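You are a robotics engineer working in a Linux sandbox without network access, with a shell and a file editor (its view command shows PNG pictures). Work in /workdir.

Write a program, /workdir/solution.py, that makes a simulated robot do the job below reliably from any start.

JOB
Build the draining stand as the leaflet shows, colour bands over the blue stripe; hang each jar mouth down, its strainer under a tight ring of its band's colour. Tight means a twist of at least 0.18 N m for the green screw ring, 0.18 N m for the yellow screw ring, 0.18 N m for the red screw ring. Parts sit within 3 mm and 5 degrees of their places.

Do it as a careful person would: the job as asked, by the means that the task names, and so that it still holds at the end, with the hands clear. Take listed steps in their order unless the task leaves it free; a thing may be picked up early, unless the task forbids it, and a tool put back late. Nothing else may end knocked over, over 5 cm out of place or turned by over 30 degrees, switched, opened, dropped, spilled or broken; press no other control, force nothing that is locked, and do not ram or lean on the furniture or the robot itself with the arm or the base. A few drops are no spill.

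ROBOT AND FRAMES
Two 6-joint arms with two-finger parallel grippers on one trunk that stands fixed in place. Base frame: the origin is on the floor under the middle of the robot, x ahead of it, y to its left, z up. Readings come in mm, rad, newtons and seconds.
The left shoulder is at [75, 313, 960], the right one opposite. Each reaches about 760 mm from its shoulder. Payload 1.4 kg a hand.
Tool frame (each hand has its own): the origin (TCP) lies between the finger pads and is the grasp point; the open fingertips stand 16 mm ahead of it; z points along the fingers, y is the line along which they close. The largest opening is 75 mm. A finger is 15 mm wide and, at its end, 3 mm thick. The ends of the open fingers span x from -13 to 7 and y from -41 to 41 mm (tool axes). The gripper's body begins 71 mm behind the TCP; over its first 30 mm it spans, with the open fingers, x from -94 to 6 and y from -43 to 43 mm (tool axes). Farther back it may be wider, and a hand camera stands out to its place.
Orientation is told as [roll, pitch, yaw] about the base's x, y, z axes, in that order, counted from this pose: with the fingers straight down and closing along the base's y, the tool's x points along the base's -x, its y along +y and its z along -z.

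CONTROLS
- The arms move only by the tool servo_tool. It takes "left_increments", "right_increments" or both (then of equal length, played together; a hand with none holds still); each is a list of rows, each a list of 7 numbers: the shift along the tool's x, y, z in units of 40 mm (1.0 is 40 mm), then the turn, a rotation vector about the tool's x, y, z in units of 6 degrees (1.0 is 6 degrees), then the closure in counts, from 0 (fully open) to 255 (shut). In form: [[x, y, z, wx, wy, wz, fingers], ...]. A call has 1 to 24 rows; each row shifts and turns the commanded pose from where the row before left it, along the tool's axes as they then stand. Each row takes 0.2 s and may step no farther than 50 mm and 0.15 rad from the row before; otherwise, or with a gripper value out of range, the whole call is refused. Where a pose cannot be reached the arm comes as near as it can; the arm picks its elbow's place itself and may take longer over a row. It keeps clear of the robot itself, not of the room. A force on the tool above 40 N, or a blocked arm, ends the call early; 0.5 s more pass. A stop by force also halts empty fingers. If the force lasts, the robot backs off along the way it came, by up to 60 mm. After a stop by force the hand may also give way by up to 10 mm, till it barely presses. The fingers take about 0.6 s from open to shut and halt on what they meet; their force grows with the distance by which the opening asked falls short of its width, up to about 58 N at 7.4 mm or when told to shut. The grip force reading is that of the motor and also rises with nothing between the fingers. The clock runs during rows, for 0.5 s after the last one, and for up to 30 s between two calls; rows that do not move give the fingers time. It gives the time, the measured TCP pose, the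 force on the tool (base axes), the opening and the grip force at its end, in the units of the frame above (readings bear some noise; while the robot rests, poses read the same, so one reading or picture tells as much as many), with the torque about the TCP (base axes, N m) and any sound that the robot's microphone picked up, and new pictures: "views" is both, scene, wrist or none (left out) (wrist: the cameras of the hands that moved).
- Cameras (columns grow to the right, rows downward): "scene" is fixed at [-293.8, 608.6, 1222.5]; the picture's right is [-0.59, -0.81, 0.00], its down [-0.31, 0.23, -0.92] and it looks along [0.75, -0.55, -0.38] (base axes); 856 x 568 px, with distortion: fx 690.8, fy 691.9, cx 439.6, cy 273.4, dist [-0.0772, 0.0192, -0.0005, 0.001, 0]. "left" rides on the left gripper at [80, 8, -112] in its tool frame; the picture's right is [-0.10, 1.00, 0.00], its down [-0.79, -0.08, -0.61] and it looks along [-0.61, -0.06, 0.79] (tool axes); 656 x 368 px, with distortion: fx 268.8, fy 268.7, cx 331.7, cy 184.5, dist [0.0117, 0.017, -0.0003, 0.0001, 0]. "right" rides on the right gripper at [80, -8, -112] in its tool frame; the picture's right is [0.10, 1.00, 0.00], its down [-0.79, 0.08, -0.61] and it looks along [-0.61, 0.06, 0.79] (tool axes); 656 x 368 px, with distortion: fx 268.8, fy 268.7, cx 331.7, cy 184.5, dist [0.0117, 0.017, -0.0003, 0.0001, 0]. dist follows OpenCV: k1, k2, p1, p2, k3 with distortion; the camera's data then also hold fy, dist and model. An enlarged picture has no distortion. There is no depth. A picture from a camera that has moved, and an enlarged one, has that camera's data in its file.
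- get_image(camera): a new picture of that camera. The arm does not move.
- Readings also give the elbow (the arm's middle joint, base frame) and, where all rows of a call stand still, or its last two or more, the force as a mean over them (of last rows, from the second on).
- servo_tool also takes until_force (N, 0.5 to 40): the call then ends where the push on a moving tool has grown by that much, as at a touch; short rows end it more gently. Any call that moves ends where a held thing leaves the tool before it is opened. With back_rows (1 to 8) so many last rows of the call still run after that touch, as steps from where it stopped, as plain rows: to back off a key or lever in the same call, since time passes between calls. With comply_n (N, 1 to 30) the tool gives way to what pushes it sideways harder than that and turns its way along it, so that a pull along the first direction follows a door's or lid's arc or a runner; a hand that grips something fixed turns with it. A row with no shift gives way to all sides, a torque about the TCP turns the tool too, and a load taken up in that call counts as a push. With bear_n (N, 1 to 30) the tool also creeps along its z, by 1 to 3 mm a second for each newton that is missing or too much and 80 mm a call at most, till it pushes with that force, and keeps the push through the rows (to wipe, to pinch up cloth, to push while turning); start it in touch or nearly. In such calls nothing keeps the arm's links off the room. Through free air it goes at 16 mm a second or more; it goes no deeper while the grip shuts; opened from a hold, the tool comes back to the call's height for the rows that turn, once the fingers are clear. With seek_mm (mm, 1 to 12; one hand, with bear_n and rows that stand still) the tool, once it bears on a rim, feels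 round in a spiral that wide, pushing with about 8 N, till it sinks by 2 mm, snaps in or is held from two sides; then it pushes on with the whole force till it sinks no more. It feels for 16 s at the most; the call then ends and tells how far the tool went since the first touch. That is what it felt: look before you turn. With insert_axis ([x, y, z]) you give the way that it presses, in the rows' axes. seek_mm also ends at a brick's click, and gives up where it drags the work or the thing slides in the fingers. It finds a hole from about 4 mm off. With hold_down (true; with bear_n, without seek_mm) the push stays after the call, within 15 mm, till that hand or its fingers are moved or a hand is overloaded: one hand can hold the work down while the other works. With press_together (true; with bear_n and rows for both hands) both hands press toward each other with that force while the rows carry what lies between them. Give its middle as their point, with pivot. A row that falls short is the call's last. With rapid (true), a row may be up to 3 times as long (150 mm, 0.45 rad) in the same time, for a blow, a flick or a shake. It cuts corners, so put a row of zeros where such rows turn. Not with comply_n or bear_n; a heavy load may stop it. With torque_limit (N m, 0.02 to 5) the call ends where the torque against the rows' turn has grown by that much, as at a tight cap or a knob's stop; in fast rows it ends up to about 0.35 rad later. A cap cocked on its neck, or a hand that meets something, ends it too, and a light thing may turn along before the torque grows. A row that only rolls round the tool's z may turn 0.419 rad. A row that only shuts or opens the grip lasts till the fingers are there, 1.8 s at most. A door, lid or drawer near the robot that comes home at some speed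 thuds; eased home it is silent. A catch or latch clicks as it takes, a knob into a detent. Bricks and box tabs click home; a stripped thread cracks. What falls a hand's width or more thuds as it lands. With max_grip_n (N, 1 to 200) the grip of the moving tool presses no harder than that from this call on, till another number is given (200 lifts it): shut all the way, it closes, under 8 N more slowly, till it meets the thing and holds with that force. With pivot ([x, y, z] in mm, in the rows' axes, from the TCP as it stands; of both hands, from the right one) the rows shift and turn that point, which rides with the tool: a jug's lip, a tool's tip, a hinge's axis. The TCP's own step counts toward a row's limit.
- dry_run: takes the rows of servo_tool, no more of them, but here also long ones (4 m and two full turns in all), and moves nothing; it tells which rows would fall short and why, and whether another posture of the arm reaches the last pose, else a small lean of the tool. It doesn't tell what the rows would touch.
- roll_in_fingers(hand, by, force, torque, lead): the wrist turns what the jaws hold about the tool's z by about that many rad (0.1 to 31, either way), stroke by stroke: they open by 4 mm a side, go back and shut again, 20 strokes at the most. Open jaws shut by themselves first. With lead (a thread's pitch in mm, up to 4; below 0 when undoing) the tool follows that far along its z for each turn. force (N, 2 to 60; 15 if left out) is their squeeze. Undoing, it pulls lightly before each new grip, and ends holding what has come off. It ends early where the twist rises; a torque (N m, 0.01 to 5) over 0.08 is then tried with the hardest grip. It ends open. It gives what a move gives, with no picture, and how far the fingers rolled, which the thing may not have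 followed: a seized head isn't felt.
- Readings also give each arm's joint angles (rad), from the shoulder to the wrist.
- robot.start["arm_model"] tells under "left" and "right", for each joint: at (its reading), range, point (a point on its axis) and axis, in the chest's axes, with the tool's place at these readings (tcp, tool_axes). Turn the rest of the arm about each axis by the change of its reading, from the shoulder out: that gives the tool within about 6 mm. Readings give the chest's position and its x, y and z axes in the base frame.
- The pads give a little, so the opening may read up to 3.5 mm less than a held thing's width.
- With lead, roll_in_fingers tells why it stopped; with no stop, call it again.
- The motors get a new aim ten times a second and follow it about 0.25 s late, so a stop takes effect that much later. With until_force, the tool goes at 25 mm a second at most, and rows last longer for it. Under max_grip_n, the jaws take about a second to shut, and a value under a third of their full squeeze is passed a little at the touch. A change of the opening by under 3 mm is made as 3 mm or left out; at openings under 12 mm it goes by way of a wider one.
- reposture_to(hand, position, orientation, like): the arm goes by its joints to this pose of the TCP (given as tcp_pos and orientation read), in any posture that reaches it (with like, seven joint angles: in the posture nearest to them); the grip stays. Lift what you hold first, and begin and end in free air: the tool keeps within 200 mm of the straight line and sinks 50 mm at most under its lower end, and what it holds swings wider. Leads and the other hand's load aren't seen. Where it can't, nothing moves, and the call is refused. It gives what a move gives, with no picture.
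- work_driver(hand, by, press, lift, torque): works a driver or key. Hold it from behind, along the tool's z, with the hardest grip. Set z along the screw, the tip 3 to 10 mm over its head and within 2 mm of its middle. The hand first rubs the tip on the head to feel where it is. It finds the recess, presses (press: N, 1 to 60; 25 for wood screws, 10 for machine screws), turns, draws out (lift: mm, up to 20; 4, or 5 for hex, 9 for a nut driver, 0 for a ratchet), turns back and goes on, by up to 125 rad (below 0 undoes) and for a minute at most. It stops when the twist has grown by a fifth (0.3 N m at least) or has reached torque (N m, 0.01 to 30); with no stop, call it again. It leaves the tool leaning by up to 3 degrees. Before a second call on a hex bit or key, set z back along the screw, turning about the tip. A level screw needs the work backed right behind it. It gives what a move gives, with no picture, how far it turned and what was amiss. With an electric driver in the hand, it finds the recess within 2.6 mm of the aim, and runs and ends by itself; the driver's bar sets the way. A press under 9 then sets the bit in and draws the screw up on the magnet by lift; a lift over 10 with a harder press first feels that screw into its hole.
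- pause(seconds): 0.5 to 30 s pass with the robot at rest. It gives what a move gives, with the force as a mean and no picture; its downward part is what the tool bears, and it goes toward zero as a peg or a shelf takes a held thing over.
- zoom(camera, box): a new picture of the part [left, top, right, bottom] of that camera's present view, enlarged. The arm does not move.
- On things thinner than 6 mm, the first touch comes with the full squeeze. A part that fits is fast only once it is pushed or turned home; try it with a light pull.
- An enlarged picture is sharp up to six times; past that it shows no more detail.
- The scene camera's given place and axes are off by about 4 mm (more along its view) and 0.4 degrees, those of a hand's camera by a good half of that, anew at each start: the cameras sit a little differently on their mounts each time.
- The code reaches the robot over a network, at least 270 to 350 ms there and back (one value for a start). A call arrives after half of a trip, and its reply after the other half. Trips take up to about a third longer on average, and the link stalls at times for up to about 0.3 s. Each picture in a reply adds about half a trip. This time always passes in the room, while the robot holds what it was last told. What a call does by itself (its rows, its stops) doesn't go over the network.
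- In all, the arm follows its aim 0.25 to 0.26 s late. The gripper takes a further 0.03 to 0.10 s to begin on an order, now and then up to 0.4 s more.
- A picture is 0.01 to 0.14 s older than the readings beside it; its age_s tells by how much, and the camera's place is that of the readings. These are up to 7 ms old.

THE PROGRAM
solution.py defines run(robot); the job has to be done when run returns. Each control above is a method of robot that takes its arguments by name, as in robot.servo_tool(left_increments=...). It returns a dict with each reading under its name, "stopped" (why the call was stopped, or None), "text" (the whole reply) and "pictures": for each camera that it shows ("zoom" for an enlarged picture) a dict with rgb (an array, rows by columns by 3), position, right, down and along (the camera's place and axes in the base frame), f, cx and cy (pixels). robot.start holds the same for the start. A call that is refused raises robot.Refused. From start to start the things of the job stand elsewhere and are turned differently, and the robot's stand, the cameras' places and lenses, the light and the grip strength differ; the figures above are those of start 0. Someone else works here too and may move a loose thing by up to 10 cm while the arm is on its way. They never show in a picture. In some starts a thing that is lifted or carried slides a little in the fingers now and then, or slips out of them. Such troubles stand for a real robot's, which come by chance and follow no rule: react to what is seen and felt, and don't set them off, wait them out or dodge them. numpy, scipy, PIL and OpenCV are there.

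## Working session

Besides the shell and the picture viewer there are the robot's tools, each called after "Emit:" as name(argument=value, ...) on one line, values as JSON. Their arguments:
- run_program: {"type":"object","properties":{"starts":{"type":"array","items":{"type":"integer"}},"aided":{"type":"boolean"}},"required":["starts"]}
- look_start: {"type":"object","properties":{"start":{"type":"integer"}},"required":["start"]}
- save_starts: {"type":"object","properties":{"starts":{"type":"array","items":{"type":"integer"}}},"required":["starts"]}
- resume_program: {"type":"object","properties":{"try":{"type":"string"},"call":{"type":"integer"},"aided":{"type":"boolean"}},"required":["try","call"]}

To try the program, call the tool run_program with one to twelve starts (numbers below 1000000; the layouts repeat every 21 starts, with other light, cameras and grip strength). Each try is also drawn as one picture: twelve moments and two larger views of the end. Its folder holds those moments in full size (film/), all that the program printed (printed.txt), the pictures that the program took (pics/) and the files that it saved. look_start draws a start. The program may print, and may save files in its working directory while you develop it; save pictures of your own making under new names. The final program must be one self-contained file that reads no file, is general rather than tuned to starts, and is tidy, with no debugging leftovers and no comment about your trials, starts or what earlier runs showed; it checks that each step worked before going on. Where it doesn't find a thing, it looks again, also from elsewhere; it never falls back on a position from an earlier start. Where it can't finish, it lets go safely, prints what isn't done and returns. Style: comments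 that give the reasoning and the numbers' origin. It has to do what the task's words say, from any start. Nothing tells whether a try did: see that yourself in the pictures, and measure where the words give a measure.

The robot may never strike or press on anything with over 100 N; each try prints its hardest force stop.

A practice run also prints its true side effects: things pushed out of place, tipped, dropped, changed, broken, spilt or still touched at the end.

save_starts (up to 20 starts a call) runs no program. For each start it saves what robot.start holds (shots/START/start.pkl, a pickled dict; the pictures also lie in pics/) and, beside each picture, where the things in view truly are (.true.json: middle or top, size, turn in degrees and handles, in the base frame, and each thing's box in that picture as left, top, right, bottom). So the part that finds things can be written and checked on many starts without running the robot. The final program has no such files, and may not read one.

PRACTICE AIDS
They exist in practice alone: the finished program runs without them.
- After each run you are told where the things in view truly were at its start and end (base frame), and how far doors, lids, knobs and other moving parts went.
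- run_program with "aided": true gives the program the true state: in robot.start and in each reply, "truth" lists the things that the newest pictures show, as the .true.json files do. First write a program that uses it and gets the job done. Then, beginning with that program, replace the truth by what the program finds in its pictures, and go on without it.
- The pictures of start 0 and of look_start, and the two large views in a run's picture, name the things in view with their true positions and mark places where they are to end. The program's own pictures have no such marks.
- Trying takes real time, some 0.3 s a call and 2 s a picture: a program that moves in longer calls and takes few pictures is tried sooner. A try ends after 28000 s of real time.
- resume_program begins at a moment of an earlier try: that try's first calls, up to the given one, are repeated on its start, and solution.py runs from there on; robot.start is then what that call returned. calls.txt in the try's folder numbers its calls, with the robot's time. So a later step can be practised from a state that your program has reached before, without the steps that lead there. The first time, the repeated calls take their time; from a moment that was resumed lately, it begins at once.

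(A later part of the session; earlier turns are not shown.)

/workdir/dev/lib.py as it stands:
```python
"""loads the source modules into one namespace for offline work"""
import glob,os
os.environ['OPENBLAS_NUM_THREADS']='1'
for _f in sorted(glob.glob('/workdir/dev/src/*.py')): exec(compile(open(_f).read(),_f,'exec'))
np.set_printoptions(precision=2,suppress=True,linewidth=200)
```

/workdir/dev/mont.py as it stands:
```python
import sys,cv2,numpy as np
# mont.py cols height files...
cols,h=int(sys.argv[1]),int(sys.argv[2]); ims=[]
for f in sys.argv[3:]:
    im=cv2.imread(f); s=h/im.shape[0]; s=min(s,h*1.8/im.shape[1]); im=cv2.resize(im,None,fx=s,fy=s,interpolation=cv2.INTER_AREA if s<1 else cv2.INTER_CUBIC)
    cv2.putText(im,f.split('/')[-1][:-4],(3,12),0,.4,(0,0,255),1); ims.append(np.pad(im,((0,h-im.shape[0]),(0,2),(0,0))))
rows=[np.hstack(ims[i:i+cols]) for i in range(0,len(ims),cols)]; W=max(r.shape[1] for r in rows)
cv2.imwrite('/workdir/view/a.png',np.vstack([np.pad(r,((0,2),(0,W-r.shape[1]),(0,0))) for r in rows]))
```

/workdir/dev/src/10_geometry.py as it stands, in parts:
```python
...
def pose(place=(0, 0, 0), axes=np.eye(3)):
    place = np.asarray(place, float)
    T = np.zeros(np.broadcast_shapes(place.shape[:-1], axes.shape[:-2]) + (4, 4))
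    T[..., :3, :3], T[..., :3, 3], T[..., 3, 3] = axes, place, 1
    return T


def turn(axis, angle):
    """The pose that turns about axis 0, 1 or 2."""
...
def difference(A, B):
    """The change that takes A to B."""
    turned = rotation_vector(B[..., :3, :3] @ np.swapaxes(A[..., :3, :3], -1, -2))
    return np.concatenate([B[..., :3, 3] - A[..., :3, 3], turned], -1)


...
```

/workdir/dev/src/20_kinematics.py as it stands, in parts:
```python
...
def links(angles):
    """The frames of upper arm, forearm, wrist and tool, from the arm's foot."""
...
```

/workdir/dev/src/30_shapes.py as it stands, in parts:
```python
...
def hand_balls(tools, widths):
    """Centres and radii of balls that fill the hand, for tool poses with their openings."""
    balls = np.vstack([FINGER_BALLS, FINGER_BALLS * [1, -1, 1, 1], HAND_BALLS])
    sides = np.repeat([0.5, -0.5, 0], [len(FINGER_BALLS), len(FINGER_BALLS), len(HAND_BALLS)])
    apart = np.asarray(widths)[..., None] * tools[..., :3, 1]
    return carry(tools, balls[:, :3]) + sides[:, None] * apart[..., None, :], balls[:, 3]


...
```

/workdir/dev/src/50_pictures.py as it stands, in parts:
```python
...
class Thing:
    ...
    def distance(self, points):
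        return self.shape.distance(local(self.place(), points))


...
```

Emit:
resume_program(try="010_start0", call=21, aided=true)

```text
start 0: the program crashed; ended at 269 s after 125 calls; force stops 0; side effects: none; picture: runs/011_start0/film.png
truly, at the start (base frame, mm): drip dish middle [540.0, 90.0, 746.0], turned -90.0 degrees; holed bar middle [513.0, 490.0, 765.0], turned -2.0 degrees; stand leg middle [599.0, 377.0, 785.0], turned -92.0 degrees; stand leg middle [597.0, 317.0, 785.0], turned -92.0 degrees; sprouting jar middle [425.0, 72.0, 786.0], turned -129.0 degrees; mesh strainer middle [556.0, -284.0, 751.0], turned -175.0 degrees; sprouting jar middle [646.0, -256.0, 796.0], turned 46.0 degrees; mesh strainer middle [780.0, -371.0, 741.0], turned 47.0 degrees; sprouting jar middle [644.0, -43.0, 762.0], turned 4.0 degrees; mesh strainer middle [430.0, -221.0, 751.0], turned -97.0 degrees; green screw ring middle [341.0, 226.0, 743.0], turned -156.0 degrees; yellow screw ring middle [409.0, 383.0, 753.0], turned -92.0 degrees; red screw ring middle [499.0, 380.0, 753.0], turned -92.0 degrees; draining stand parts board middle [510.0, 410.0, 748.0], turned -92.0 degrees; draining stand parts board middle [508.0, -247.0, 740.0], turned -88.0 degrees
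truly, at the end (base frame, mm): drip dish middle [541.0, 90.0, 746.0], turned -90.0 degrees; holed bar middle [513.0, 490.0, 765.0], turned -2.0 degrees; stand leg middle [541.0, 214.0, 780.0], turned -90.0 degrees; sprouting jar middle [425.0, 72.0, 786.0], turned -129.0 degrees; mesh strainer middle [556.0, -284.0, 751.0], turned -175.0 degrees; sprouting jar middle [646.0, -256.0, 796.0], turned 46.0 degrees; mesh strainer middle [780.0, -371.0, 741.0], turned 47.0 degrees; sprouting jar middle [644.0, -43.0, 762.0], turned 4.0 degrees; mesh strainer middle [430.0, -221.0, 751.0], turned -97.0 degrees; green screw ring middle [341.0, 226.0, 743.0], turned -156.0 degrees; yellow screw ring middle [409.0, 383.0, 753.0], turned -92.0 degrees; red screw ring middle [499.0, 380.0, 753.0], turned -92.0 degrees; draining stand parts board middle [510.0, 410.0, 748.0], turned -92.0 degrees; draining stand leaflet middle [858.0, 81.0, 868.0], turned -82.0 degrees; draining stand parts board middle [508.0, -247.0, 740.0], turned -88.0 degrees
truly, parts that move: pizza box right back ear turns from 90 (shut) to 0 (open) degrees: 0 at the start, 0 to 0 on the way, 0 at the end
h 123 56% r:leg 68 62% r:dish 110 74% wob [-0.  -0.3 -0.3 -0.   0.   0. ] [ 0.   0.3  0.1 -0.  -0.   0. ]
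[114 227s] in tool [ 0.3  0.3 -0.6  0.1 -0.2  0. ] off [  1.7   0.  -40.8   0.   -1.5   0.1]
[120 233s] measure l:leg 66 85% l:dish 125 62% r:leg 73 66% r:dish 109 72% wob [-0.  -0.6 -0.2 -0.   0.  -0. ] [ 0.   0.5  0.1 -0.  -0.   0. ]
[120 233s] in tool [ 0.3  0.2 -0.6  0.1 -0.1  0.1] off [ -0.2  -0.3 -33.   -0.1  -0.2   0.2]
[129 245s] short 1.7651058164718734 [-0.9 -0.1 -1.8 -0.1  0.2  0. ]
[131 248s] press [-1.4 -0.5 -1.9  0.1  0.3 -0. ] lead [ -1.5   0.5 -16.9  -0.1   0.3  -0. ] [-1.15 -0.49  7.37] [-0.04  0.32  0.  ]
[133 251s] press [-1.5 -0.5 -1.6  0.2  0.4  0. ] lead [ -1.9   0.6 -22.5  -0.    0.4   0. ] [-2.39 -0.15 11.19] [0.01 0.29 0.02]
[135 254s] press [-1.8 -0.5 -1.2  0.2  0.6  0.1] lead [ -2.5   0.7 -28.1   0.    0.7   0. ] [-3.6  -0.27 13.34] [0.03 0.27 0.06]
[137 257s] press [-1.9 -0.3 -0.7  0.2  0.9  0.1] lead [ -3.    0.8 -33.4   0.1   0.9   0. ] [-4.8   0.23 15.1 ] [ 0.04  0.26 -0.01]
[139 260s] press [-2.1  0.1 -0.3  0.2  1.   0.1] lead [ -3.8   1.2 -38.9   0.1   1.1   0. ] [-6.79  0.63 17.72] [0.01 0.18 0.04]
[146 268s] recognise leg [545. 210. 779.] merit 0.86 [ 1.9  0.2  0.4  0.   0.  -0.7]
[146 268s] [('drip dish', [541.0, 90.0, 746.0], -90.0, 0), ('stand leg', [541.0, 214.0, 780.0], -90.0, 0), ('stand leg', [541.0, -34.0, 780.0], -90.0, 0)]
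[146 268s] saved legs
Traceback (most recent call last):
  File "solution.py", line 31, in run
    carry_to(w,arm,bar,legs,lambda: (dish.pose@pose((0,0,DISH_FLOOR+LEG_HALF+LEG_SHOULDER+BAR_HALF)))[None],14,lambda: np.vstack([carry(l.pose,rectangle(3.5,12,LEG_HALF,step=8)[:,:3]) for l in legs]))
    ~~~~~~~~^^^^^^^^^^^^^^^^^^^^^^^^^^^^^^^^^^^^^^^^^^^^^^^^^^^^^^^^^^^^^^^^^^^^^^^^^^^^^^^^^^^^^^^^^^^^^^^^^^^^^^^^^^^^^^^^^^^^^^^^^^^^^^^^^^^^^^^^^^^^^^^^^^^^^^^^^^^^^^^^^^^^^^^^^^^^^^^^^^^^^^^^^^^^
  File "solution.py", line 6, in carry_to
    i,j=best_of(a+b.max(0)); k=b[:,j].argmax(); say(w,'grip',a[i,j],b[k,j],G.widths[j],G.poses[j][:3,2])
        ~~~~~~~^^^^^^^^^^^^
  File "/workdir/dev/src/90_handling.py", line 28, in best_of
    return np.unravel_index(merit.argmax(), merit.shape)
                            ~~~~~~~~~~~~^^
ValueError: attempt to get argmax of an empty sequence
```

```bash
cd /workdir/dev; grep -v saved ../runs/011_start0/printed.txt | head -24 | cut -c1-170; cat > a.py <<'EOF'
from lib import *
print({k:len(g.poses) for k,g in GRIPS.items()})
D=np.loadtxt('/workdir/runs/011_start0/lag.txt'); D=D[D[:,1]==0]
aim,q,f,t=D[:,2:8],D[:,8:14],D[:,14:17],D[:,17:20]
tau=[]
for a,F,M in zip(q,f,t):
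    J=difference(links(a)[3],links(a+1e-5*np.eye(6))[3])/1e-5
    tau.append(J[:,:3]@F/1000+J[:,3:]@M)
tau=np.array(tau); lag=aim-q
for k in range(6):
    c=np.polyfit(lag[:,k],tau[:,k],1); print(k,'K %.1f'%-c[0],'off %.2f'%c[1],'res %.2f'%(tau[:,k]-np.polyval(c,lag[:,k])).std(),'range',lag[:,k].min()/DEG,lag[:,k].max()/DEG)
EOF
python3 a.py; cd ../runs/011_start0; ls m*.jpg; python3 ../../dev/mont.py 2 330 $(ls m*.jpg | sed -n '4,5p;9,10p')
```

```text
[21 0s] grip 1.353892148236716 1.4950593453448289 10 [ 0.   -0.67 -0.74]
[26 102s] recognise leg [604. 314. 786.] merit 0.94 [-0.5  1.3  0.1 -0.  -0.  -0.3]
[28 104s] measure l:leg 62 87% wob [ 0.  -0.3 -0.1 -0.   0.  -0. ]
[39 120s] width 9.1
[41 121s] recognise leg held merit 0.83 [-0.6 -0.  -0.4  0.9 -0.6 -0.5]
[46 132s] recognise dish [546.  87. 735.] merit 0.86 [-2.  -2.5  0.4  0.  -0.   0.2]
[46 132s] recognise leg held merit 0.78 [-0.5 -0.1 -0.4  1.2 -0.4 -0.2]
[49 135s] measure l:leg 55 95% l:dish 81 56% r:leg 52 77% r:dish 181 61% wob [ 0.  -0.3 -0.1 -0.   0.   0. ] [-0.   0.3 -0.  -0.  -0.  -0. ]
[49 135s] in tool [2.8 0.2 0.6 0.2 0.1 0. ] off [ -3.7  -3.1 -48.3   1.    0.6  -0.2]
[59 145s] measure l:leg 61 85% l:dish 117 60% r:leg 62 84% r:dish 150 61% wob [-0.2 -0.4 -0.3  0.   0.   0. ] [ 0.1  0.4 -0.4 -0.   0.  -0. ]
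[59 145s] in tool [3.  0.2 0.8 0.2 0.1 0. ] off [  2.2  -0.7 -29.1  -0.3  -0.1   0. ]
[71 161s] short 2.154860313061249 [-0.7 -0.3 -2.2 -0.2  0.2 -0. ]
[73 164s] press [-1.1 -0.6 -2.1 -0.2  0.2 -0.1] lead [ -1.2  -2.  -16.   -0.7   0.3   0.2] [-1.24  0.74  5.16] [ 0.05  0.23 -0.03]
[75 167s] press [-0.2  0.6 -1.7 -0.2  0.4  0. ] lead [ -0.9  -1.4 -21.7  -0.7   0.5   0.2] [-1.97  1.25  6.93] [ 0.02  0.34 -0.06]
[77 170s] press [-1.3  0.1 -1.2 -0.4  0.9 -0.1] lead [ -2.3  -1.7 -27.1  -0.9   1.    0.1] [-2.99  1.8   8.63] [ 0.04  0.29 -0.04]
[79 173s] press [-1.2  0.8 -0.7 -0.7  1.3 -0.1] lead [ -2.7  -1.2 -32.6  -1.2   1.4   0.1] [-3.9   1.64  9.95] [ 0.1   0.28 -0.02]
[81 176s] press [-1.6  0.8 -0.3 -0.7  1.4 -0. ] lead [ -3.5  -1.  -38.1  -1.2   1.5   0.1] [-5.98  2.36 11.28] [0.09 0.27 0.01]
[88 183s] recognise leg [544. -39. 779.] merit 0.85 [ 1.1  2.   0.2  0.  -0.  -0.6]
[88 183s] [('drip dish', [540.0, 90.0, 746.0], -90.0, 0), ('stand leg', [599.0, 377.0, 785.0], -92.0, 0), ('stand leg', [541.0, -34.0, 780.0], -90.0, 0)]
[88 183s] grip 1.4124004432009736 1.5442583076129532 10 [ 0.   -0.5  -0.87]
[93 197s] recognise leg [606. 374. 785.] merit 1.02 [-1.2  0.2  0.1  0.  -0.  -1.3]
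[95 198s] measure l:leg 75 92% wob [ 0.1  0.  -0.1  0.  -0.   0. ]
[103 211s] width 9.1
[105 212s] recognise leg held merit 0.84 [ 0.1 -0.  -1.5  0.3 -1.1  0.2]
{'leg': 428, 'bar': 0, 'ring': 120, 'strainer': 120, 'jar': 157, 'capped jar': 172}
0 K 46.7 off -0.11 res 0.28 range -0.4682829999934648 0.23264545451974208
1 K 90.7 off 0.08 res 0.71 range -0.7490085024755552 4.713160134629369
2 K 73.1 off -0.33 res 0.76 range -1.0613422553171175 1.3742014376147316
3 K 3.4 off 0.07 res 0.53 range -5.032988080029504 0.9032780796347967
4 K 8.5 off -0.02 res 0.10 range -0.4671742766834063 1.5987819220751747
5 K 7.9 off -0.01 res 0.06 range -1.1007479424047868 0.20323433993484263
m0028l.jpg
m0049l.jpg
m0049r.jpg
m0059l.jpg
m0059r.jpg
m0095l.jpg
m0114l.jpg
m0114r.jpg
m0120l.jpg
m0120r.jpg
```

View /workdir/view/a.png

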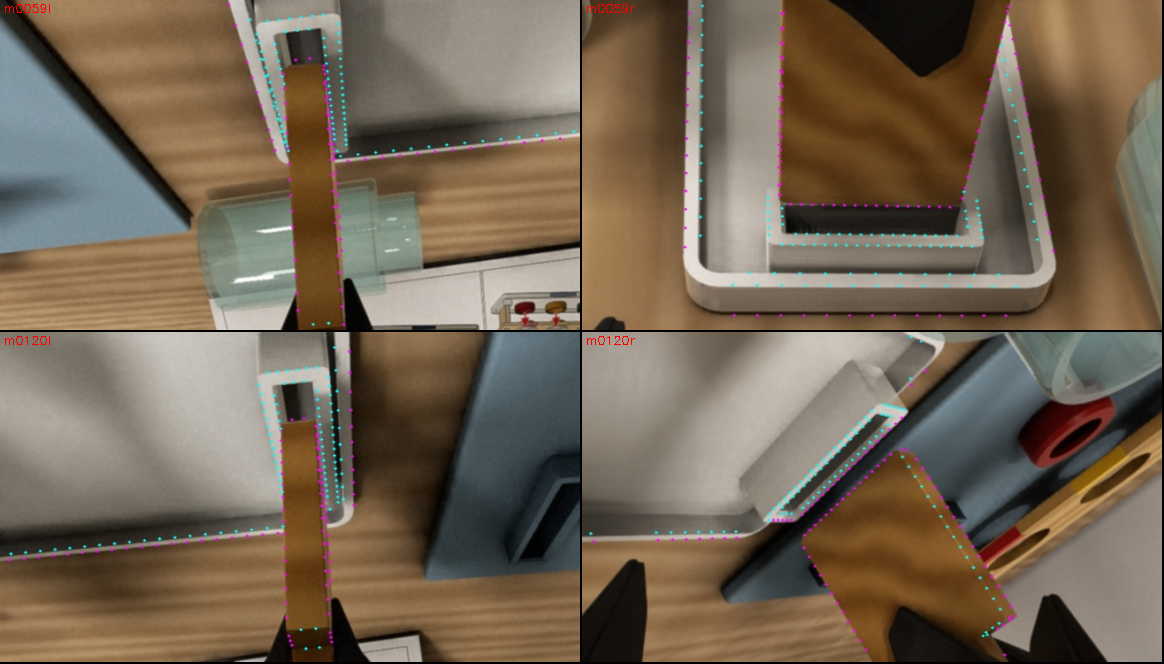

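```bash
cd /workdir/dev; cat > a.py <<'EOF'
from lib import *
D=np.loadtxt('/workdir/runs/011_start0/lag.txt'); D=D[D[:,1]==0]
aim,q,f,t=D[:,2:8],D[:,8:14],D[:,14:17],D[:,17:20]
for n,a,c,F,M in zip(D[:,0],q,aim,f,t):
    if F[2]>6:
        J=difference(links(a)[3],links(a+1e-5*np.eye(6))[3])/1e-5; J[:,:3]/=1000
        print(int(n),'lag',(c-a)/DEG,'tau',-(J@np.r_[F,M]),'K',(-(J@np.r_[F,M])/(c-a)).round(0))
T=pose((37,0,0),DOWN)@turn(2,np.pi/2)@pose((-2,0,-9)); c,r=hand_balls(T,53.); d=SHAPES['bar'].distance(c)-r; print(d.min(),c[d.argmin()],r[d.argmin()])
EOF
python3 a.py
```

```text
74 lag [ 0.05  2.09  0.82 -2.69  0.66 -0.69] tau [ 0.55  3.66  1.5  -0.15  0.09 -0.06] K [623. 100. 105.   3.   7.   5.]
76 lag [ 0.01  2.55  1.03 -3.12  0.99 -0.89] tau [ 0.52  3.33  0.46 -0.99  0.28 -0.2 ] K [5357.   75.   25.   18.   16.   13.]
78 lag [ 0.2   3.15  1.01 -3.4   1.54 -0.93] tau [ 0.46  5.78  2.54  0.04  0.37 -0.11] K [129. 105. 145.  -1.  14.   7.]
80 lag [ 0.2   3.69  1.2  -4.    1.6  -1.1 ] tau [ 0.89  5.32  1.74 -0.54  0.37 -0.21] K [256.  83.  83.   8.  13.  11.]
129 lag [ 0.18  1.11  0.73 -1.71  0.41  0.02] tau [-0.1   3.23  1.68  0.09  0.05 -0.  ] K [-31. 167. 132.  -3.   7.  -7.]
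130 lag [ 0.06  1.78  1.1  -2.69  0.13  0.02] tau [ 0.67  4.02  2.21  0.22 -0.18  0.02] K [616. 129. 115.  -5. -77.  84.]
132 lag [ 0.07  2.5   1.24 -3.37  0.1   0.01] tau [ 0.11  5.02  2.29  0.    0.1  -0.01] K [ 90. 115. 106.  -0.  55. -70.]
134 lag [ 0.03  3.23  1.29 -3.92  0.06 -0.05] tau [ 0.36  5.48  1.91 -0.45  0.01 -0.03] K [700.  97.  85.   7.  14.  33.]
136 lag [ 0.07  4.03  1.2  -4.34  0.12 -0.03] tau [ 0.27  6.57  2.44 -0.35  0.08 -0.04] K [217.  93. 117.   5.  39.  74.]
138 lag [ 0.1   4.71  1.37 -5.03  0.16 -0.02] tau [ 0.15  7.79  2.76 -0.46  0.17 -0.04] K [ 90.  95. 115.   5.  60. 109.]
0.7 [65.  -2.5 -6.5] 1.8
```

```bash
cd /workdir; ls; ls dev dev/src; wc -l dev/src/*; cat dev/src/10_geometry.py dev/src/20_kinematics.py dev/src/30_shapes.py
```

```text
dev
pics
runs
shots
solution.py
start0
survey
view
dev:
__pycache__
a.py
boxpnp.py
cal1.py
cal1_0.pkl
cal1_14.pkl
cal1_8.pkl
cal1_9.pkl
cal2.py
cal2_0.pkl
cal2_14.pkl
cal2_8.pkl
cal2_9.pkl
cal3.py
cal4.py
cal5.py
devrun.py
dims.py
dims2.py
eng.py
grip_view.py
k2.py
kin.py
lib.py
meas.py
mont.py
o1.txt
o2.txt
off.py
rig.py
sheet.py
src
survey.pkl
survey_design.py
t1.py
t_board.py
t_col.py
t_find.py
t_first.py
t_zoom.py
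truecal.pkl

dev/src:
10_geometry.py
20_kinematics.py
30_shapes.py
40_arm.py
50_pictures.py
60_estimate.py
70_finding.py
80_planning.py
85_motion.py
90_handling.py
  103 dev/src/10_geometry.py
   62 dev/src/20_kinematics.py
  228 dev/src/30_shapes.py
   97 dev/src/40_arm.py
  251 dev/src/50_pictures.py
  110 dev/src/60_estimate.py
  250 dev/src/70_finding.py
  183 dev/src/80_planning.py
  126 dev/src/85_motion.py
  172 dev/src/90_handling.py
 1582 total
import itertools

import cv2
import numpy as np
from scipy.sparse.csgraph import dijkstra
from scipy.spatial import ConvexHull
from scipy.spatial.transform import Rotation

cv2.setNumThreads(1)

# ----------------------------------------------------------------------------------------------------------------
# Geometry. Lengths are mm and angles rad. A pose is a 4 x 4 matrix; most helpers take stacks of them as well.
# ----------------------------------------------------------------------------------------------------------------

DEG = np.pi / 180
X, Y, UP = np.eye(3)
DOWN = np.diag([-1.0, 1.0, -1.0])  # the tool's axes at orientation [0, 0, 0]


def norm(v):
    return np.sqrt((np.asarray(v, float) ** 2).sum(-1))


def unit(v):
    return v / (norm(v)[..., None] + 1e-12)


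def cross(a, b):
    a, b = np.asarray(a), np.asarray(b)
    return a[..., [1, 2, 0]] * b[..., [2, 0, 1]] - a[..., [2, 0, 1]] * b[..., [1, 2, 0]]


def pose(place=(0, 0, 0), axes=np.eye(3)):
    place = np.asarray(place, float)
    T = np.zeros(np.broadcast_shapes(place.shape[:-1], axes.shape[:-2]) + (4, 4))
    T[..., :3, :3], T[..., :3, 3], T[..., 3, 3] = axes, place, 1
    return T


def turn(axis, angle):
    """The pose that turns about axis 0, 1 or 2."""
    angle = np.asarray(angle, float)
    i, j = (axis + 1) % 3, (axis + 2) % 3
    T = np.zeros(angle.shape + (4, 4))
    T[..., axis, axis] = T[..., 3, 3] = 1
    T[..., i, i] = T[..., j, j] = np.cos(angle)
    T[..., j, i], T[..., i, j] = np.sin(angle), -np.sin(angle)
    return T


def rotation(vector):
    return Rotation.from_rotvec(vector).as_matrix()


def rotation_vector(R):
    return Rotation.from_matrix(R).as_rotvec()


def inverse(T):
    R = np.swapaxes(T[..., :3, :3], -1, -2)
    return pose(-(R @ T[..., :3, 3:])[..., 0], R)


def carry(T, points):
    """Points (n x 3) given in the frame T, told in the frame that T is given in."""
    return points @ np.swapaxes(T[..., :3, :3], -1, -2) + T[..., None, :3, 3]


def local(T, points):
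    """The reverse of carry, for one pose."""
    return (points - T[:3, 3]) @ T[:3, :3]


def shifted(T, by):
    T = T.copy()
    T[..., :3, 3] += by
    return T


def nudged(T, change):
    """T shifted by change[:3] and turned about its own origin by change[3:], both in the outer axes."""
    return pose(T[..., :3, 3] + change[..., :3], rotation(change[..., 3:]) @ T[..., :3, :3])


def difference(A, B):
    """The change that takes A to B."""
    turned = rotation_vector(B[..., :3, :3] @ np.swapaxes(A[..., :3, :3], -1, -2))
    return np.concatenate([B[..., :3, 3] - A[..., :3, 3], turned], -1)


def angle_between(a, b):
    return np.arctan2(norm(cross(a, b)), (a * b).sum(-1))


def swung(T, axis):
    """T turned about its origin by the least angle that lays its z along the given axis."""
    return nudged(T, np.r_[0, 0, 0, unit(cross(T[:3, 2], axis)) * angle_between(T[:3, 2], axis)])


def grid(*values):
    """All combinations of the values, as one flat array for each."""
    return [g.ravel() for g in np.meshgrid(*[np.asarray(v, float) for v in values], indexing="ij")]


# ----------------------------------------------------------------------------------------------------------------
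# The arm in closed form. The lengths and ranges are those of robot.start["arm_model"]; the six angles are counted
# so that both arms share one formula (all zero: upper arm, forearm and tool point straight up).
# ----------------------------------------------------------------------------------------------------------------

HANDS = ("left", "right")
FOOT = {"left": np.array([60.0, 300.0, 960.0]), "right": np.array([60.0, -300.0, 960.0])}
SIGN = {"left": np.array([-1, 1, 1, 1, -1, -1]), "right": np.ones(6)}
SHOULDER, UPPER_ARM, FOREARM, WRIST, TOOL = (20, 0, 0), 264.0, (-60, 0, 245), 74.0, (44, 0, 166.3)
# The ranges, less a margin. The elbow stays 20 degrees short of stretched, where it would lose its hold on the reach.
LOWEST = np.array([-120, -85, 34, -85, -82, -115]) * DEG
HIGHEST = np.array([120, 115, 170, 85, 82, 115]) * DEG


def links(angles):
    """The frames of upper arm, forearm, wrist and tool, from the arm's foot."""
    a = np.moveaxis(angles, -1, 0)
    upper = turn(2, a[0]) @ pose(SHOULDER) @ turn(1, a[1])
    fore = upper @ pose(UPPER_ARM * UP) @ turn(1, a[2])
    wrist = fore @ pose(FOREARM) @ turn(1, a[3])
    return upper, fore, wrist, wrist @ pose(WRIST * UP) @ turn(0, a[4]) @ turn(2, a[5]) @ pose(TOOL)


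def solve_angles(T):
    """The elbow-up angles that put the tool at T (from the foot); not-a-number where it is out of reach."""
    centre = T[..., :3, 3] - T[..., :3, :3] @ np.array(TOOL)
    heading = np.arctan2(centre[..., 1], centre[..., 0])
    M = turn(2, -heading) @ T
    pitch = np.arctan2(M[..., 0, 2], M[..., 2, 2]) % (2 * np.pi)
    out = norm(centre[..., :2]) - SHOULDER[0] - WRIST * np.sin(pitch)
    up = centre[..., 2] - WRIST * np.cos(pitch)
    fore = norm(FOREARM)
    cosine = (out ** 2 + up ** 2 - UPPER_ARM ** 2 - fore ** 2) / (2 * UPPER_ARM * fore)
    bend = np.arccos(np.where(np.abs(cosine) < 1, cosine, np.nan))
    lift = np.arctan2(out, up) - np.arctan2(fore * np.sin(bend), UPPER_ARM + fore * cosine)
    elbow = bend + np.arctan2(-FOREARM[0], FOREARM[2])
    return np.stack([heading, lift, elbow, pitch - lift - elbow, -np.arcsin(np.clip(M[..., 1, 2], -1, 1)),
                     np.arctan2(M[..., 1, 0], M[..., 1, 1])], -1)


def leeway(angles):
    """How far the angles keep from the ends of their ranges (rad); below zero where they can't be taken."""
    return np.nan_to_num(np.minimum(angles - LOWEST, HIGHEST - angles).min(-1), nan=-9.0)


def levers(angles):
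    """The lever (m) that the hand's weight has about each joint."""
    upper, fore, wrist, tool = links(angles)
    hand = carry(tool, np.array([[-40.0, 0, -120]]))[..., 0, :]
    joints = [(upper, 1), (fore, 1), (wrist, 1), (wrist @ pose(WRIST * UP), 0)]
    arms = [cross(F[..., :3, k], hand - F[..., :3, 3])[..., 2] / -1000 for F, k in joints]
    return np.stack([0 * arms[0], *arms, 0 * arms[0]], -1)


def read_pose(reply, hand):
    return pose(reply[hand + "_tcp_pos"], Rotation.from_euler("xyz", reply[hand + "_orientation"]).as_matrix() @ DOWN)


def read_angles(reply, hand):
    return solve_angles(shifted(read_pose(reply, hand), -FOOT[hand]))


# ----------------------------------------------------------------------------------------------------------------
# Shapes. One model of each part serves to find it, to tell what it hides and to keep clear of it. The outer sizes
# are the parts' own; the finer ones (chamfers, slots, necks) were measured in enlarged pictures.
# ----------------------------------------------------------------------------------------------------------------

TABLE = 735.0  # height of the table top; the calibration puts the arms' feet where this holds
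BOARD = 10.0  # thickness of the two blue boards
SOCKET_X, SOCKET_TOP, DISH_FLOOR = 124.0, 23.0, 3.0
LEG_HALF, LEG_SHOULDER = 40.5, 26.5  # from the leg's middle to its ends, and to the shoulder that bears the bar
BAR_HALF = 4.0
HOLES, BANDS = (-74.0, 0.0, 74.0), ("green", "yellow", "red")  # the holes' places along the bar; the bands' colours
JAR_HALF, JAR_RADIUS, JAR_SHOULDER, NECK_RADIUS = 51.0, 28.0, 33.0, 19.0
STRAINER_HALF, FLANGE = 6.5, 2.0
RING_HALF, RING_LIP = 8.0, 3.0
MESH_TOP = JAR_HALF + FLANGE  # heights over a jar's middle: of its strainer's top, and of its tight ring's middle
RING_HOME = MESH_TOP + RING_LIP - RING_HALF


class Convex:
    """A convex body, less the convex holes that are cut through it."""

    def __init__(self, corners, holes=()):
        self.corners = np.asarray(corners, float)
        planes = np.unique(ConvexHull(self.corners).equations.round(6), axis=0)
        self.normals, self.offsets, self.holes = planes[:, :3].T, planes[:, 3], holes

    def distance(self, points):
        """Below zero inside; outside it is never more than the true distance."""
        d = (points @ self.normals + self.offsets).max(-1)
        for hole in self.holes:
            d = np.maximum(d, -hole.distance(points))
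        return d

    def span(self, eye, rays):
        """Where the lines eye + t * rays enter and leave the body."""
        slope = rays @ self.normals
        t = -(eye @ self.normals + self.offsets) / np.where(np.abs(slope) < 1e-9, 1e-9, slope)
        return np.where(slope < -1e-9, t, -1e9).max(-1), np.where(slope >= -1e-9, t, 1e9).min(-1)

    def hides(self, eye, points, skin):
        """Whether more than skin mm of the body lie between the eye and each point."""
        length = norm(points - eye)
        rays = (points - eye) / length[:, None]
        enter, leave = self.span(eye, rays)
        enter, leave = np.maximum(enter, 0), np.minimum(leave, length)
        depth = leave - enter
        for hole in self.holes:
            a, b = hole.span(eye, rays)
            depth -= np.maximum(np.minimum(b, leave) - np.maximum(a, enter), 0)
        return depth > skin


def box(a, b, z0, z1, x=0.0, y=0.0, holes=()):
    return Convex(list(itertools.product((x - a, x + a), (y - b, y + b), (z0, z1))), holes)


def drum(radius, z0, z1, x=0.0, holes=()):
    return Convex(np.vstack([circle(radius, z, 20, x)[:, :3] for z in (z0, z1)]), holes)


def line(a, b, step=5.0, margin=1.5):
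    """Points along an edge, each followed by the edge's direction."""
    a, b = np.array(a, float), np.array(b, float)
    length = norm(b - a)
    count = max(1, round((length - 2 * margin) / step))
    along = margin + (np.arange(count) + 0.5) / count * (length - 2 * margin)
    return np.c_[a + along[:, None] * unit(b - a), np.tile(unit(b - a), (count, 1))]


def rectangle(a, b, z, x=0.0, y=0.0, **spacing):
    corners = [(x - a, y - b, z), (x + a, y - b, z), (x + a, y + b, z), (x - a, y + b, z)]
    return np.vstack([line(p, q, **spacing) for p, q in zip(corners, corners[1:] + corners[:1])])


def uprights(a, b, z0, z1, x=0.0, **spacing):
    return np.vstack([line((x + i * a, j * b, z0), (x + i * a, j * b, z1), **spacing) for i in (-1, 1) for j in (-1, 1)])


def circle(radius, z, count=32, x=0.0):
    a = np.arange(count) * 2 * np.pi / count
    return np.c_[x + radius * np.cos(a), radius * np.sin(a), z + 0 * a, -np.sin(a), np.cos(a), 0 * a]


class Rest:
    """One way to lie: turned by so many quarter turns about x or y, with the origin at this height. level is the
    height at which its cross-section is easiest to see, and it looks the same again after a spin of period."""

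    def __init__(self, about, quarters, height, level, period):
        self.pose = shifted(turn(about, quarters * np.pi / 2), height * UP)
        self.level, self.period = level, period * DEG


class Shape:
    """bodies: its solid. edges: its sharp edges. sides: (radius, z0, z1) of its round walls, whose outline depends
    on where the eye is. rests: the ways in which it can lie on a level top, the usual one first. coloured, opaque:
    how many of the bodies, if not all, show its colour, and hide its own far edges."""

    def __init__(self, bodies, edges=(), sides=(), rests=(), coloured=None, opaque=None):
        self.bodies, self.sides, self.rests = bodies, sides, rests
        self.coloured, self.opaque = bodies[:coloured], bodies[:opaque]
        self.edges = np.vstack([np.zeros((0, 6)), *edges])
        self.corners = np.vstack([body.corners for body in bodies])
        self.radius = norm(self.corners).max()
        self.round = bool(sides)

    def distance(self, points):
        return np.min([body.distance(points) for body in self.bodies], axis=0)

    def hides(self, eye, points, skin=0.8):
        return np.any([body.hides(eye, points, skin) for body in self.bodies], axis=0)

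    def filling(self):
        """Points some 12 mm apart that stand for the solid when it is carried."""
        low, high = self.corners.min(0), self.corners.max(0)
        points = np.c_[tuple(grid(*[np.linspace(a, b, 2 + int((b - a) / 14)) for a, b in zip(low, high)]))]
        return np.vstack([self.corners[::2], points[np.abs(self.distance(points) + 1) < 3]])

    def outline(self, eye):
        edges = [self.edges]
        for radius, z0, z1 in self.sides:
            if norm(eye[:2]) > 1.1 * radius:
                for a in np.arctan2(eye[1], eye[0]) + np.array([-1, 1]) * np.arccos(radius / norm(eye[:2])):
                    x, y = radius * np.cos(a), radius * np.sin(a)
                    edges.append(line((x, y, z0), (x, y, z1), step=max(2.0, (z1 - z0) / 14), margin=0.5))
        return np.vstack(edges)


ENDS = (-SOCKET_X, SOCKET_X)
LEAFLET = np.array([(x, y, z) for x in (-210, 210) for y, z in ((-96, 6), (51.5, 263.5), (-40, 6))])
JAR_BODY, JAR_NECK = drum(JAR_RADIUS, -JAR_HALF, JAR_SHOULDER), drum(NECK_RADIUS, JAR_SHOULDER, JAR_HALF)
JAR_RIMS, JAR_WALL = [circle(JAR_RADIUS, -JAR_HALF), circle(JAR_RADIUS, JAR_SHOULDER)], (JAR_RADIUS, -JAR_HALF, JAR_SHOULDER)
STANDING, LYING = Rest(0, 0, JAR_HALF, 45, 0), Rest(0, 1, JAR_RADIUS, JAR_RADIUS, 360)
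SHAPES = {
    "trunk": Shape([box(215, 450, 0, 895, -85), drum(60, 0, 2000)]),  # the robot's own platform and mast
    "board": Shape(
        [box(135, 150, BOARD - 1.5, BOARD), box(135, 150, 0, BOARD)], [rectangle(135, 150, BOARD, step=10, margin=5)],
        rests=[Rest(0, 0, 0, 9.5, 180)], coloured=1),
    "leaflet": Shape(  # an A3 card that leans back by 30 degrees on a prop
        [Convex(LEAFLET), Convex([(x, y, z) for x in (-208, 208) for y, z in ((-80, 0), (96, 0), (56, 255))])],
        [line(*LEAFLET[list(ends)], step=12) for ends in ((0, 3), (0, 1), (3, 4), (1, 4))],
        rests=[Rest(2, -1.5, 0, 6.5, 90)], coloured=1),  # it faces the robot
    "holder": Shape([box(11, 30.5, 0, 12)]),
    "cloth": Shape([box(105, 52, 0, 55)], rests=[Rest(0, 0, 0, 15, 180)]),
    "dish": Shape(
        [box(141, 54, 0, 13.7, holes=[box(136.7, 49.7, DISH_FLOOR, 99)])]
        + [box(10.3, 30.3, 0, SOCKET_TOP, x, holes=[box(6.4, 26.4, DISH_FLOOR, 99, x)]) for x in ENDS],
        [rectangle(a, b, z, step=7, margin=10) for a, b, z in ((141, 54, 13.7), (136.7, 49.7, 13.7), (141, 54, 0))]
        + [rectangle(a, b, SOCKET_TOP, x, step=3, margin=2) for x in ENDS for a, b in ((10.3, 30.3), (6.4, 26.4))],
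        rests=[Rest(0, 0, 0, 2.5, 180)]),
    "leg": Shape(
        [box(5, 25, -LEG_HALF, LEG_SHOULDER), box(5, 14, LEG_SHOULDER, 37.5), box(3.5, 12, 37.5, LEG_HALF)],
        [uprights(5, 25, -LEG_HALF, LEG_SHOULDER, step=4), uprights(5, 14, LEG_SHOULDER, 37.5, step=3, margin=1),
         rectangle(3.5, 12, LEG_HALF, step=3), rectangle(5, 25, -LEG_HALF, step=3)]
        + [rectangle(5, 5.5, LEG_SHOULDER, y=y, step=3) for y in (-19.5, 19.5)],
        rests=[Rest(0, 0, LEG_HALF, 45, 180), Rest(1, 1, 5, 9, 360), Rest(0, 1, 25, 30, 360)]),
    "bar": Shape(
        [box(138, 37, -BAR_HALF, BAR_HALF, holes=[drum(24.6, -9, 9, x) for x in HOLES]
             + [box(5.7, 14.8, -9, 9, x) for x in ENDS])],
        [rectangle(138, 37, z, step=7) for z in (-BAR_HALF, BAR_HALF)]
        + [circle(24.5, BAR_HALF, 28, x) for x in HOLES]
        + [rectangle(5.7, 14.8, BAR_HALF, x, step=3) for x in ENDS],
        rests=[Rest(0, 0, 20, 23, 180), Rest(0, 0, BAR_HALF, 7, 180)]),  # it comes on trestles, 16 mm high
    "ring": Shape(
        [drum(23, -RING_HALF, 5.5, holes=[drum(19.5, -9, 5)]), drum(21.8, 5, RING_HALF, holes=[drum(14.7, 4, 9)])],
        [circle(14.5, RING_HALF), circle(21.8, RING_HALF), circle(23, -RING_HALF), circle(19.5, -RING_HALF)],
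        [(23, -RING_HALF, 5)], [Rest(0, 0, RING_HALF, 14, 0), Rest(0, 2, RING_HALF, 2, 0), Rest(0, 1, 23, 38, 360)]),
    "strainer": Shape(
        [drum(19, STRAINER_HALF - FLANGE, STRAINER_HALF), drum(15.9, -5.2, STRAINER_HALF - FLANGE),
         drum(14.5, -STRAINER_HALF, 0)],
        [circle(19, STRAINER_HALF), circle(19, STRAINER_HALF - FLANGE), circle(14, STRAINER_HALF),
         circle(14.5, -STRAINER_HALF)], [(15.9, -5, 4)],
        [Rest(0, 0, STRAINER_HALF, 12, 0), Rest(0, 2, STRAINER_HALF, 1.5, 0)],
        coloured=1),  # the plug mirrors whatever it stands on
    "jar": Shape(
        [JAR_BODY, JAR_NECK],
        JAR_RIMS + [circle(NECK_RADIUS, JAR_HALF), circle(17.3, JAR_HALF), circle(18, JAR_SHOULDER, 20)],
        [JAR_WALL, (NECK_RADIUS, JAR_SHOULDER + 2, JAR_HALF)],
        [STANDING, LYING, Rest(0, 2, JAR_HALF, 57, 0)], opaque=0),
    "capped jar": Shape(
        [drum(23, RING_HOME - 8, RING_HOME + 5.5), drum(21.8, RING_HOME + 5, RING_HOME + 8), JAR_BODY, JAR_NECK],
        JAR_RIMS + [circle(r, RING_HOME + z) for r, z in ((14.5, RING_HALF), (21.8, RING_HALF), (23, -RING_HALF))],
        [JAR_WALL, (23, RING_HOME - 8, RING_HOME + 5)],
        [STANDING, LYING, Rest(0, 2, RING_HOME + RING_HALF, 57, 0)], coloured=2, opaque=2),
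}

# The hand, in the tool's frame. A finger is a plate with a straight front edge (x = 7) and a back edge that flares
# toward the root; it thickens from 3 mm at the tip. Each row holds z, the back edge's x and the thickness.
FINGER = np.array([(17, -2, 3), (10, -8, 3.2), (2, -14, 3.6), (-8, -23, 6), (-18, -33, 9), (-30, -47, 13),
                   (-39, -68, 16), (-46, -97, 19), (-60, -97, 20)])
WIDEST = 75.0


def finger_balls():
    balls = []
    for z, back, thick in FINGER[:-1]:
        r = thick / 2
        for x in np.linspace(back + r, 7 - r, 2 + int((7 - back - 2 * r) / max(2.2 * r, 6))):
            balls.append((x, r, z - r * (z > 16), r + 0.3))
    return np.array(balls)


FINGER_BALLS = finger_balls()
HAND_BALLS = np.array(
    [(x, y, -68, 15) for x in (-82, -57, -32, -7) for y in (-32, 0, 32)]  # the plate that the fingers run on
    + [(-88, 0, -92, 17), (-44, 0, -98, 33), (-44, 0, -132, 33), (-44, 0, -166, 36)]  # the motors behind it
    + [(x, 0, -120, 8) for x in (-5, 12, 29, 46, 63)] + [(89, -5, -120, 18), (89, 5, -120, 18)])  # stick and camera
LINK_BALLS = (np.array([(0, 0, z, 45) for z in (-5, 60, 130, 200, 264)]),
              np.array([(-60, 0, z, 38) for z in (50, 105, 160, 215)]),
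              np.array([(0, 0, 0, 40), (-35, 0, 25, 38), (-55, 0, 64, 36), (-82, 0, 64, 36)]))


def hand_balls(tools, widths):
    """Centres and radii of balls that fill the hand, for tool poses with their openings."""
    balls = np.vstack([FINGER_BALLS, FINGER_BALLS * [1, -1, 1, 1], HAND_BALLS])
    sides = np.repeat([0.5, -0.5, 0], [len(FINGER_BALLS), len(FINGER_BALLS), len(HAND_BALLS)])
    apart = np.asarray(widths)[..., None] * tools[..., :3, 1]
    return carry(tools, balls[:, :3]) + sides[:, None] * apart[..., None, :], balls[:, 3]


def hand_shape(width, spare):
    """What of the hand its own camera can see, grown by spare mm."""
    bodies = [box(55 + spare, 62 + spare, -110, -50 + spare, -45)]
    for side, rows in itertools.product((-1, 1), (FINGER[:6], FINGER[5:])):
        bodies.append(Convex([(x, side * (width / 2 + y), z + spare * (z > 16)) for z, back, thick in rows
                              for x in (back - spare, 7 + spare) for y in (-spare / 3, thick + spare)]))
    return Shape(bodies)
```

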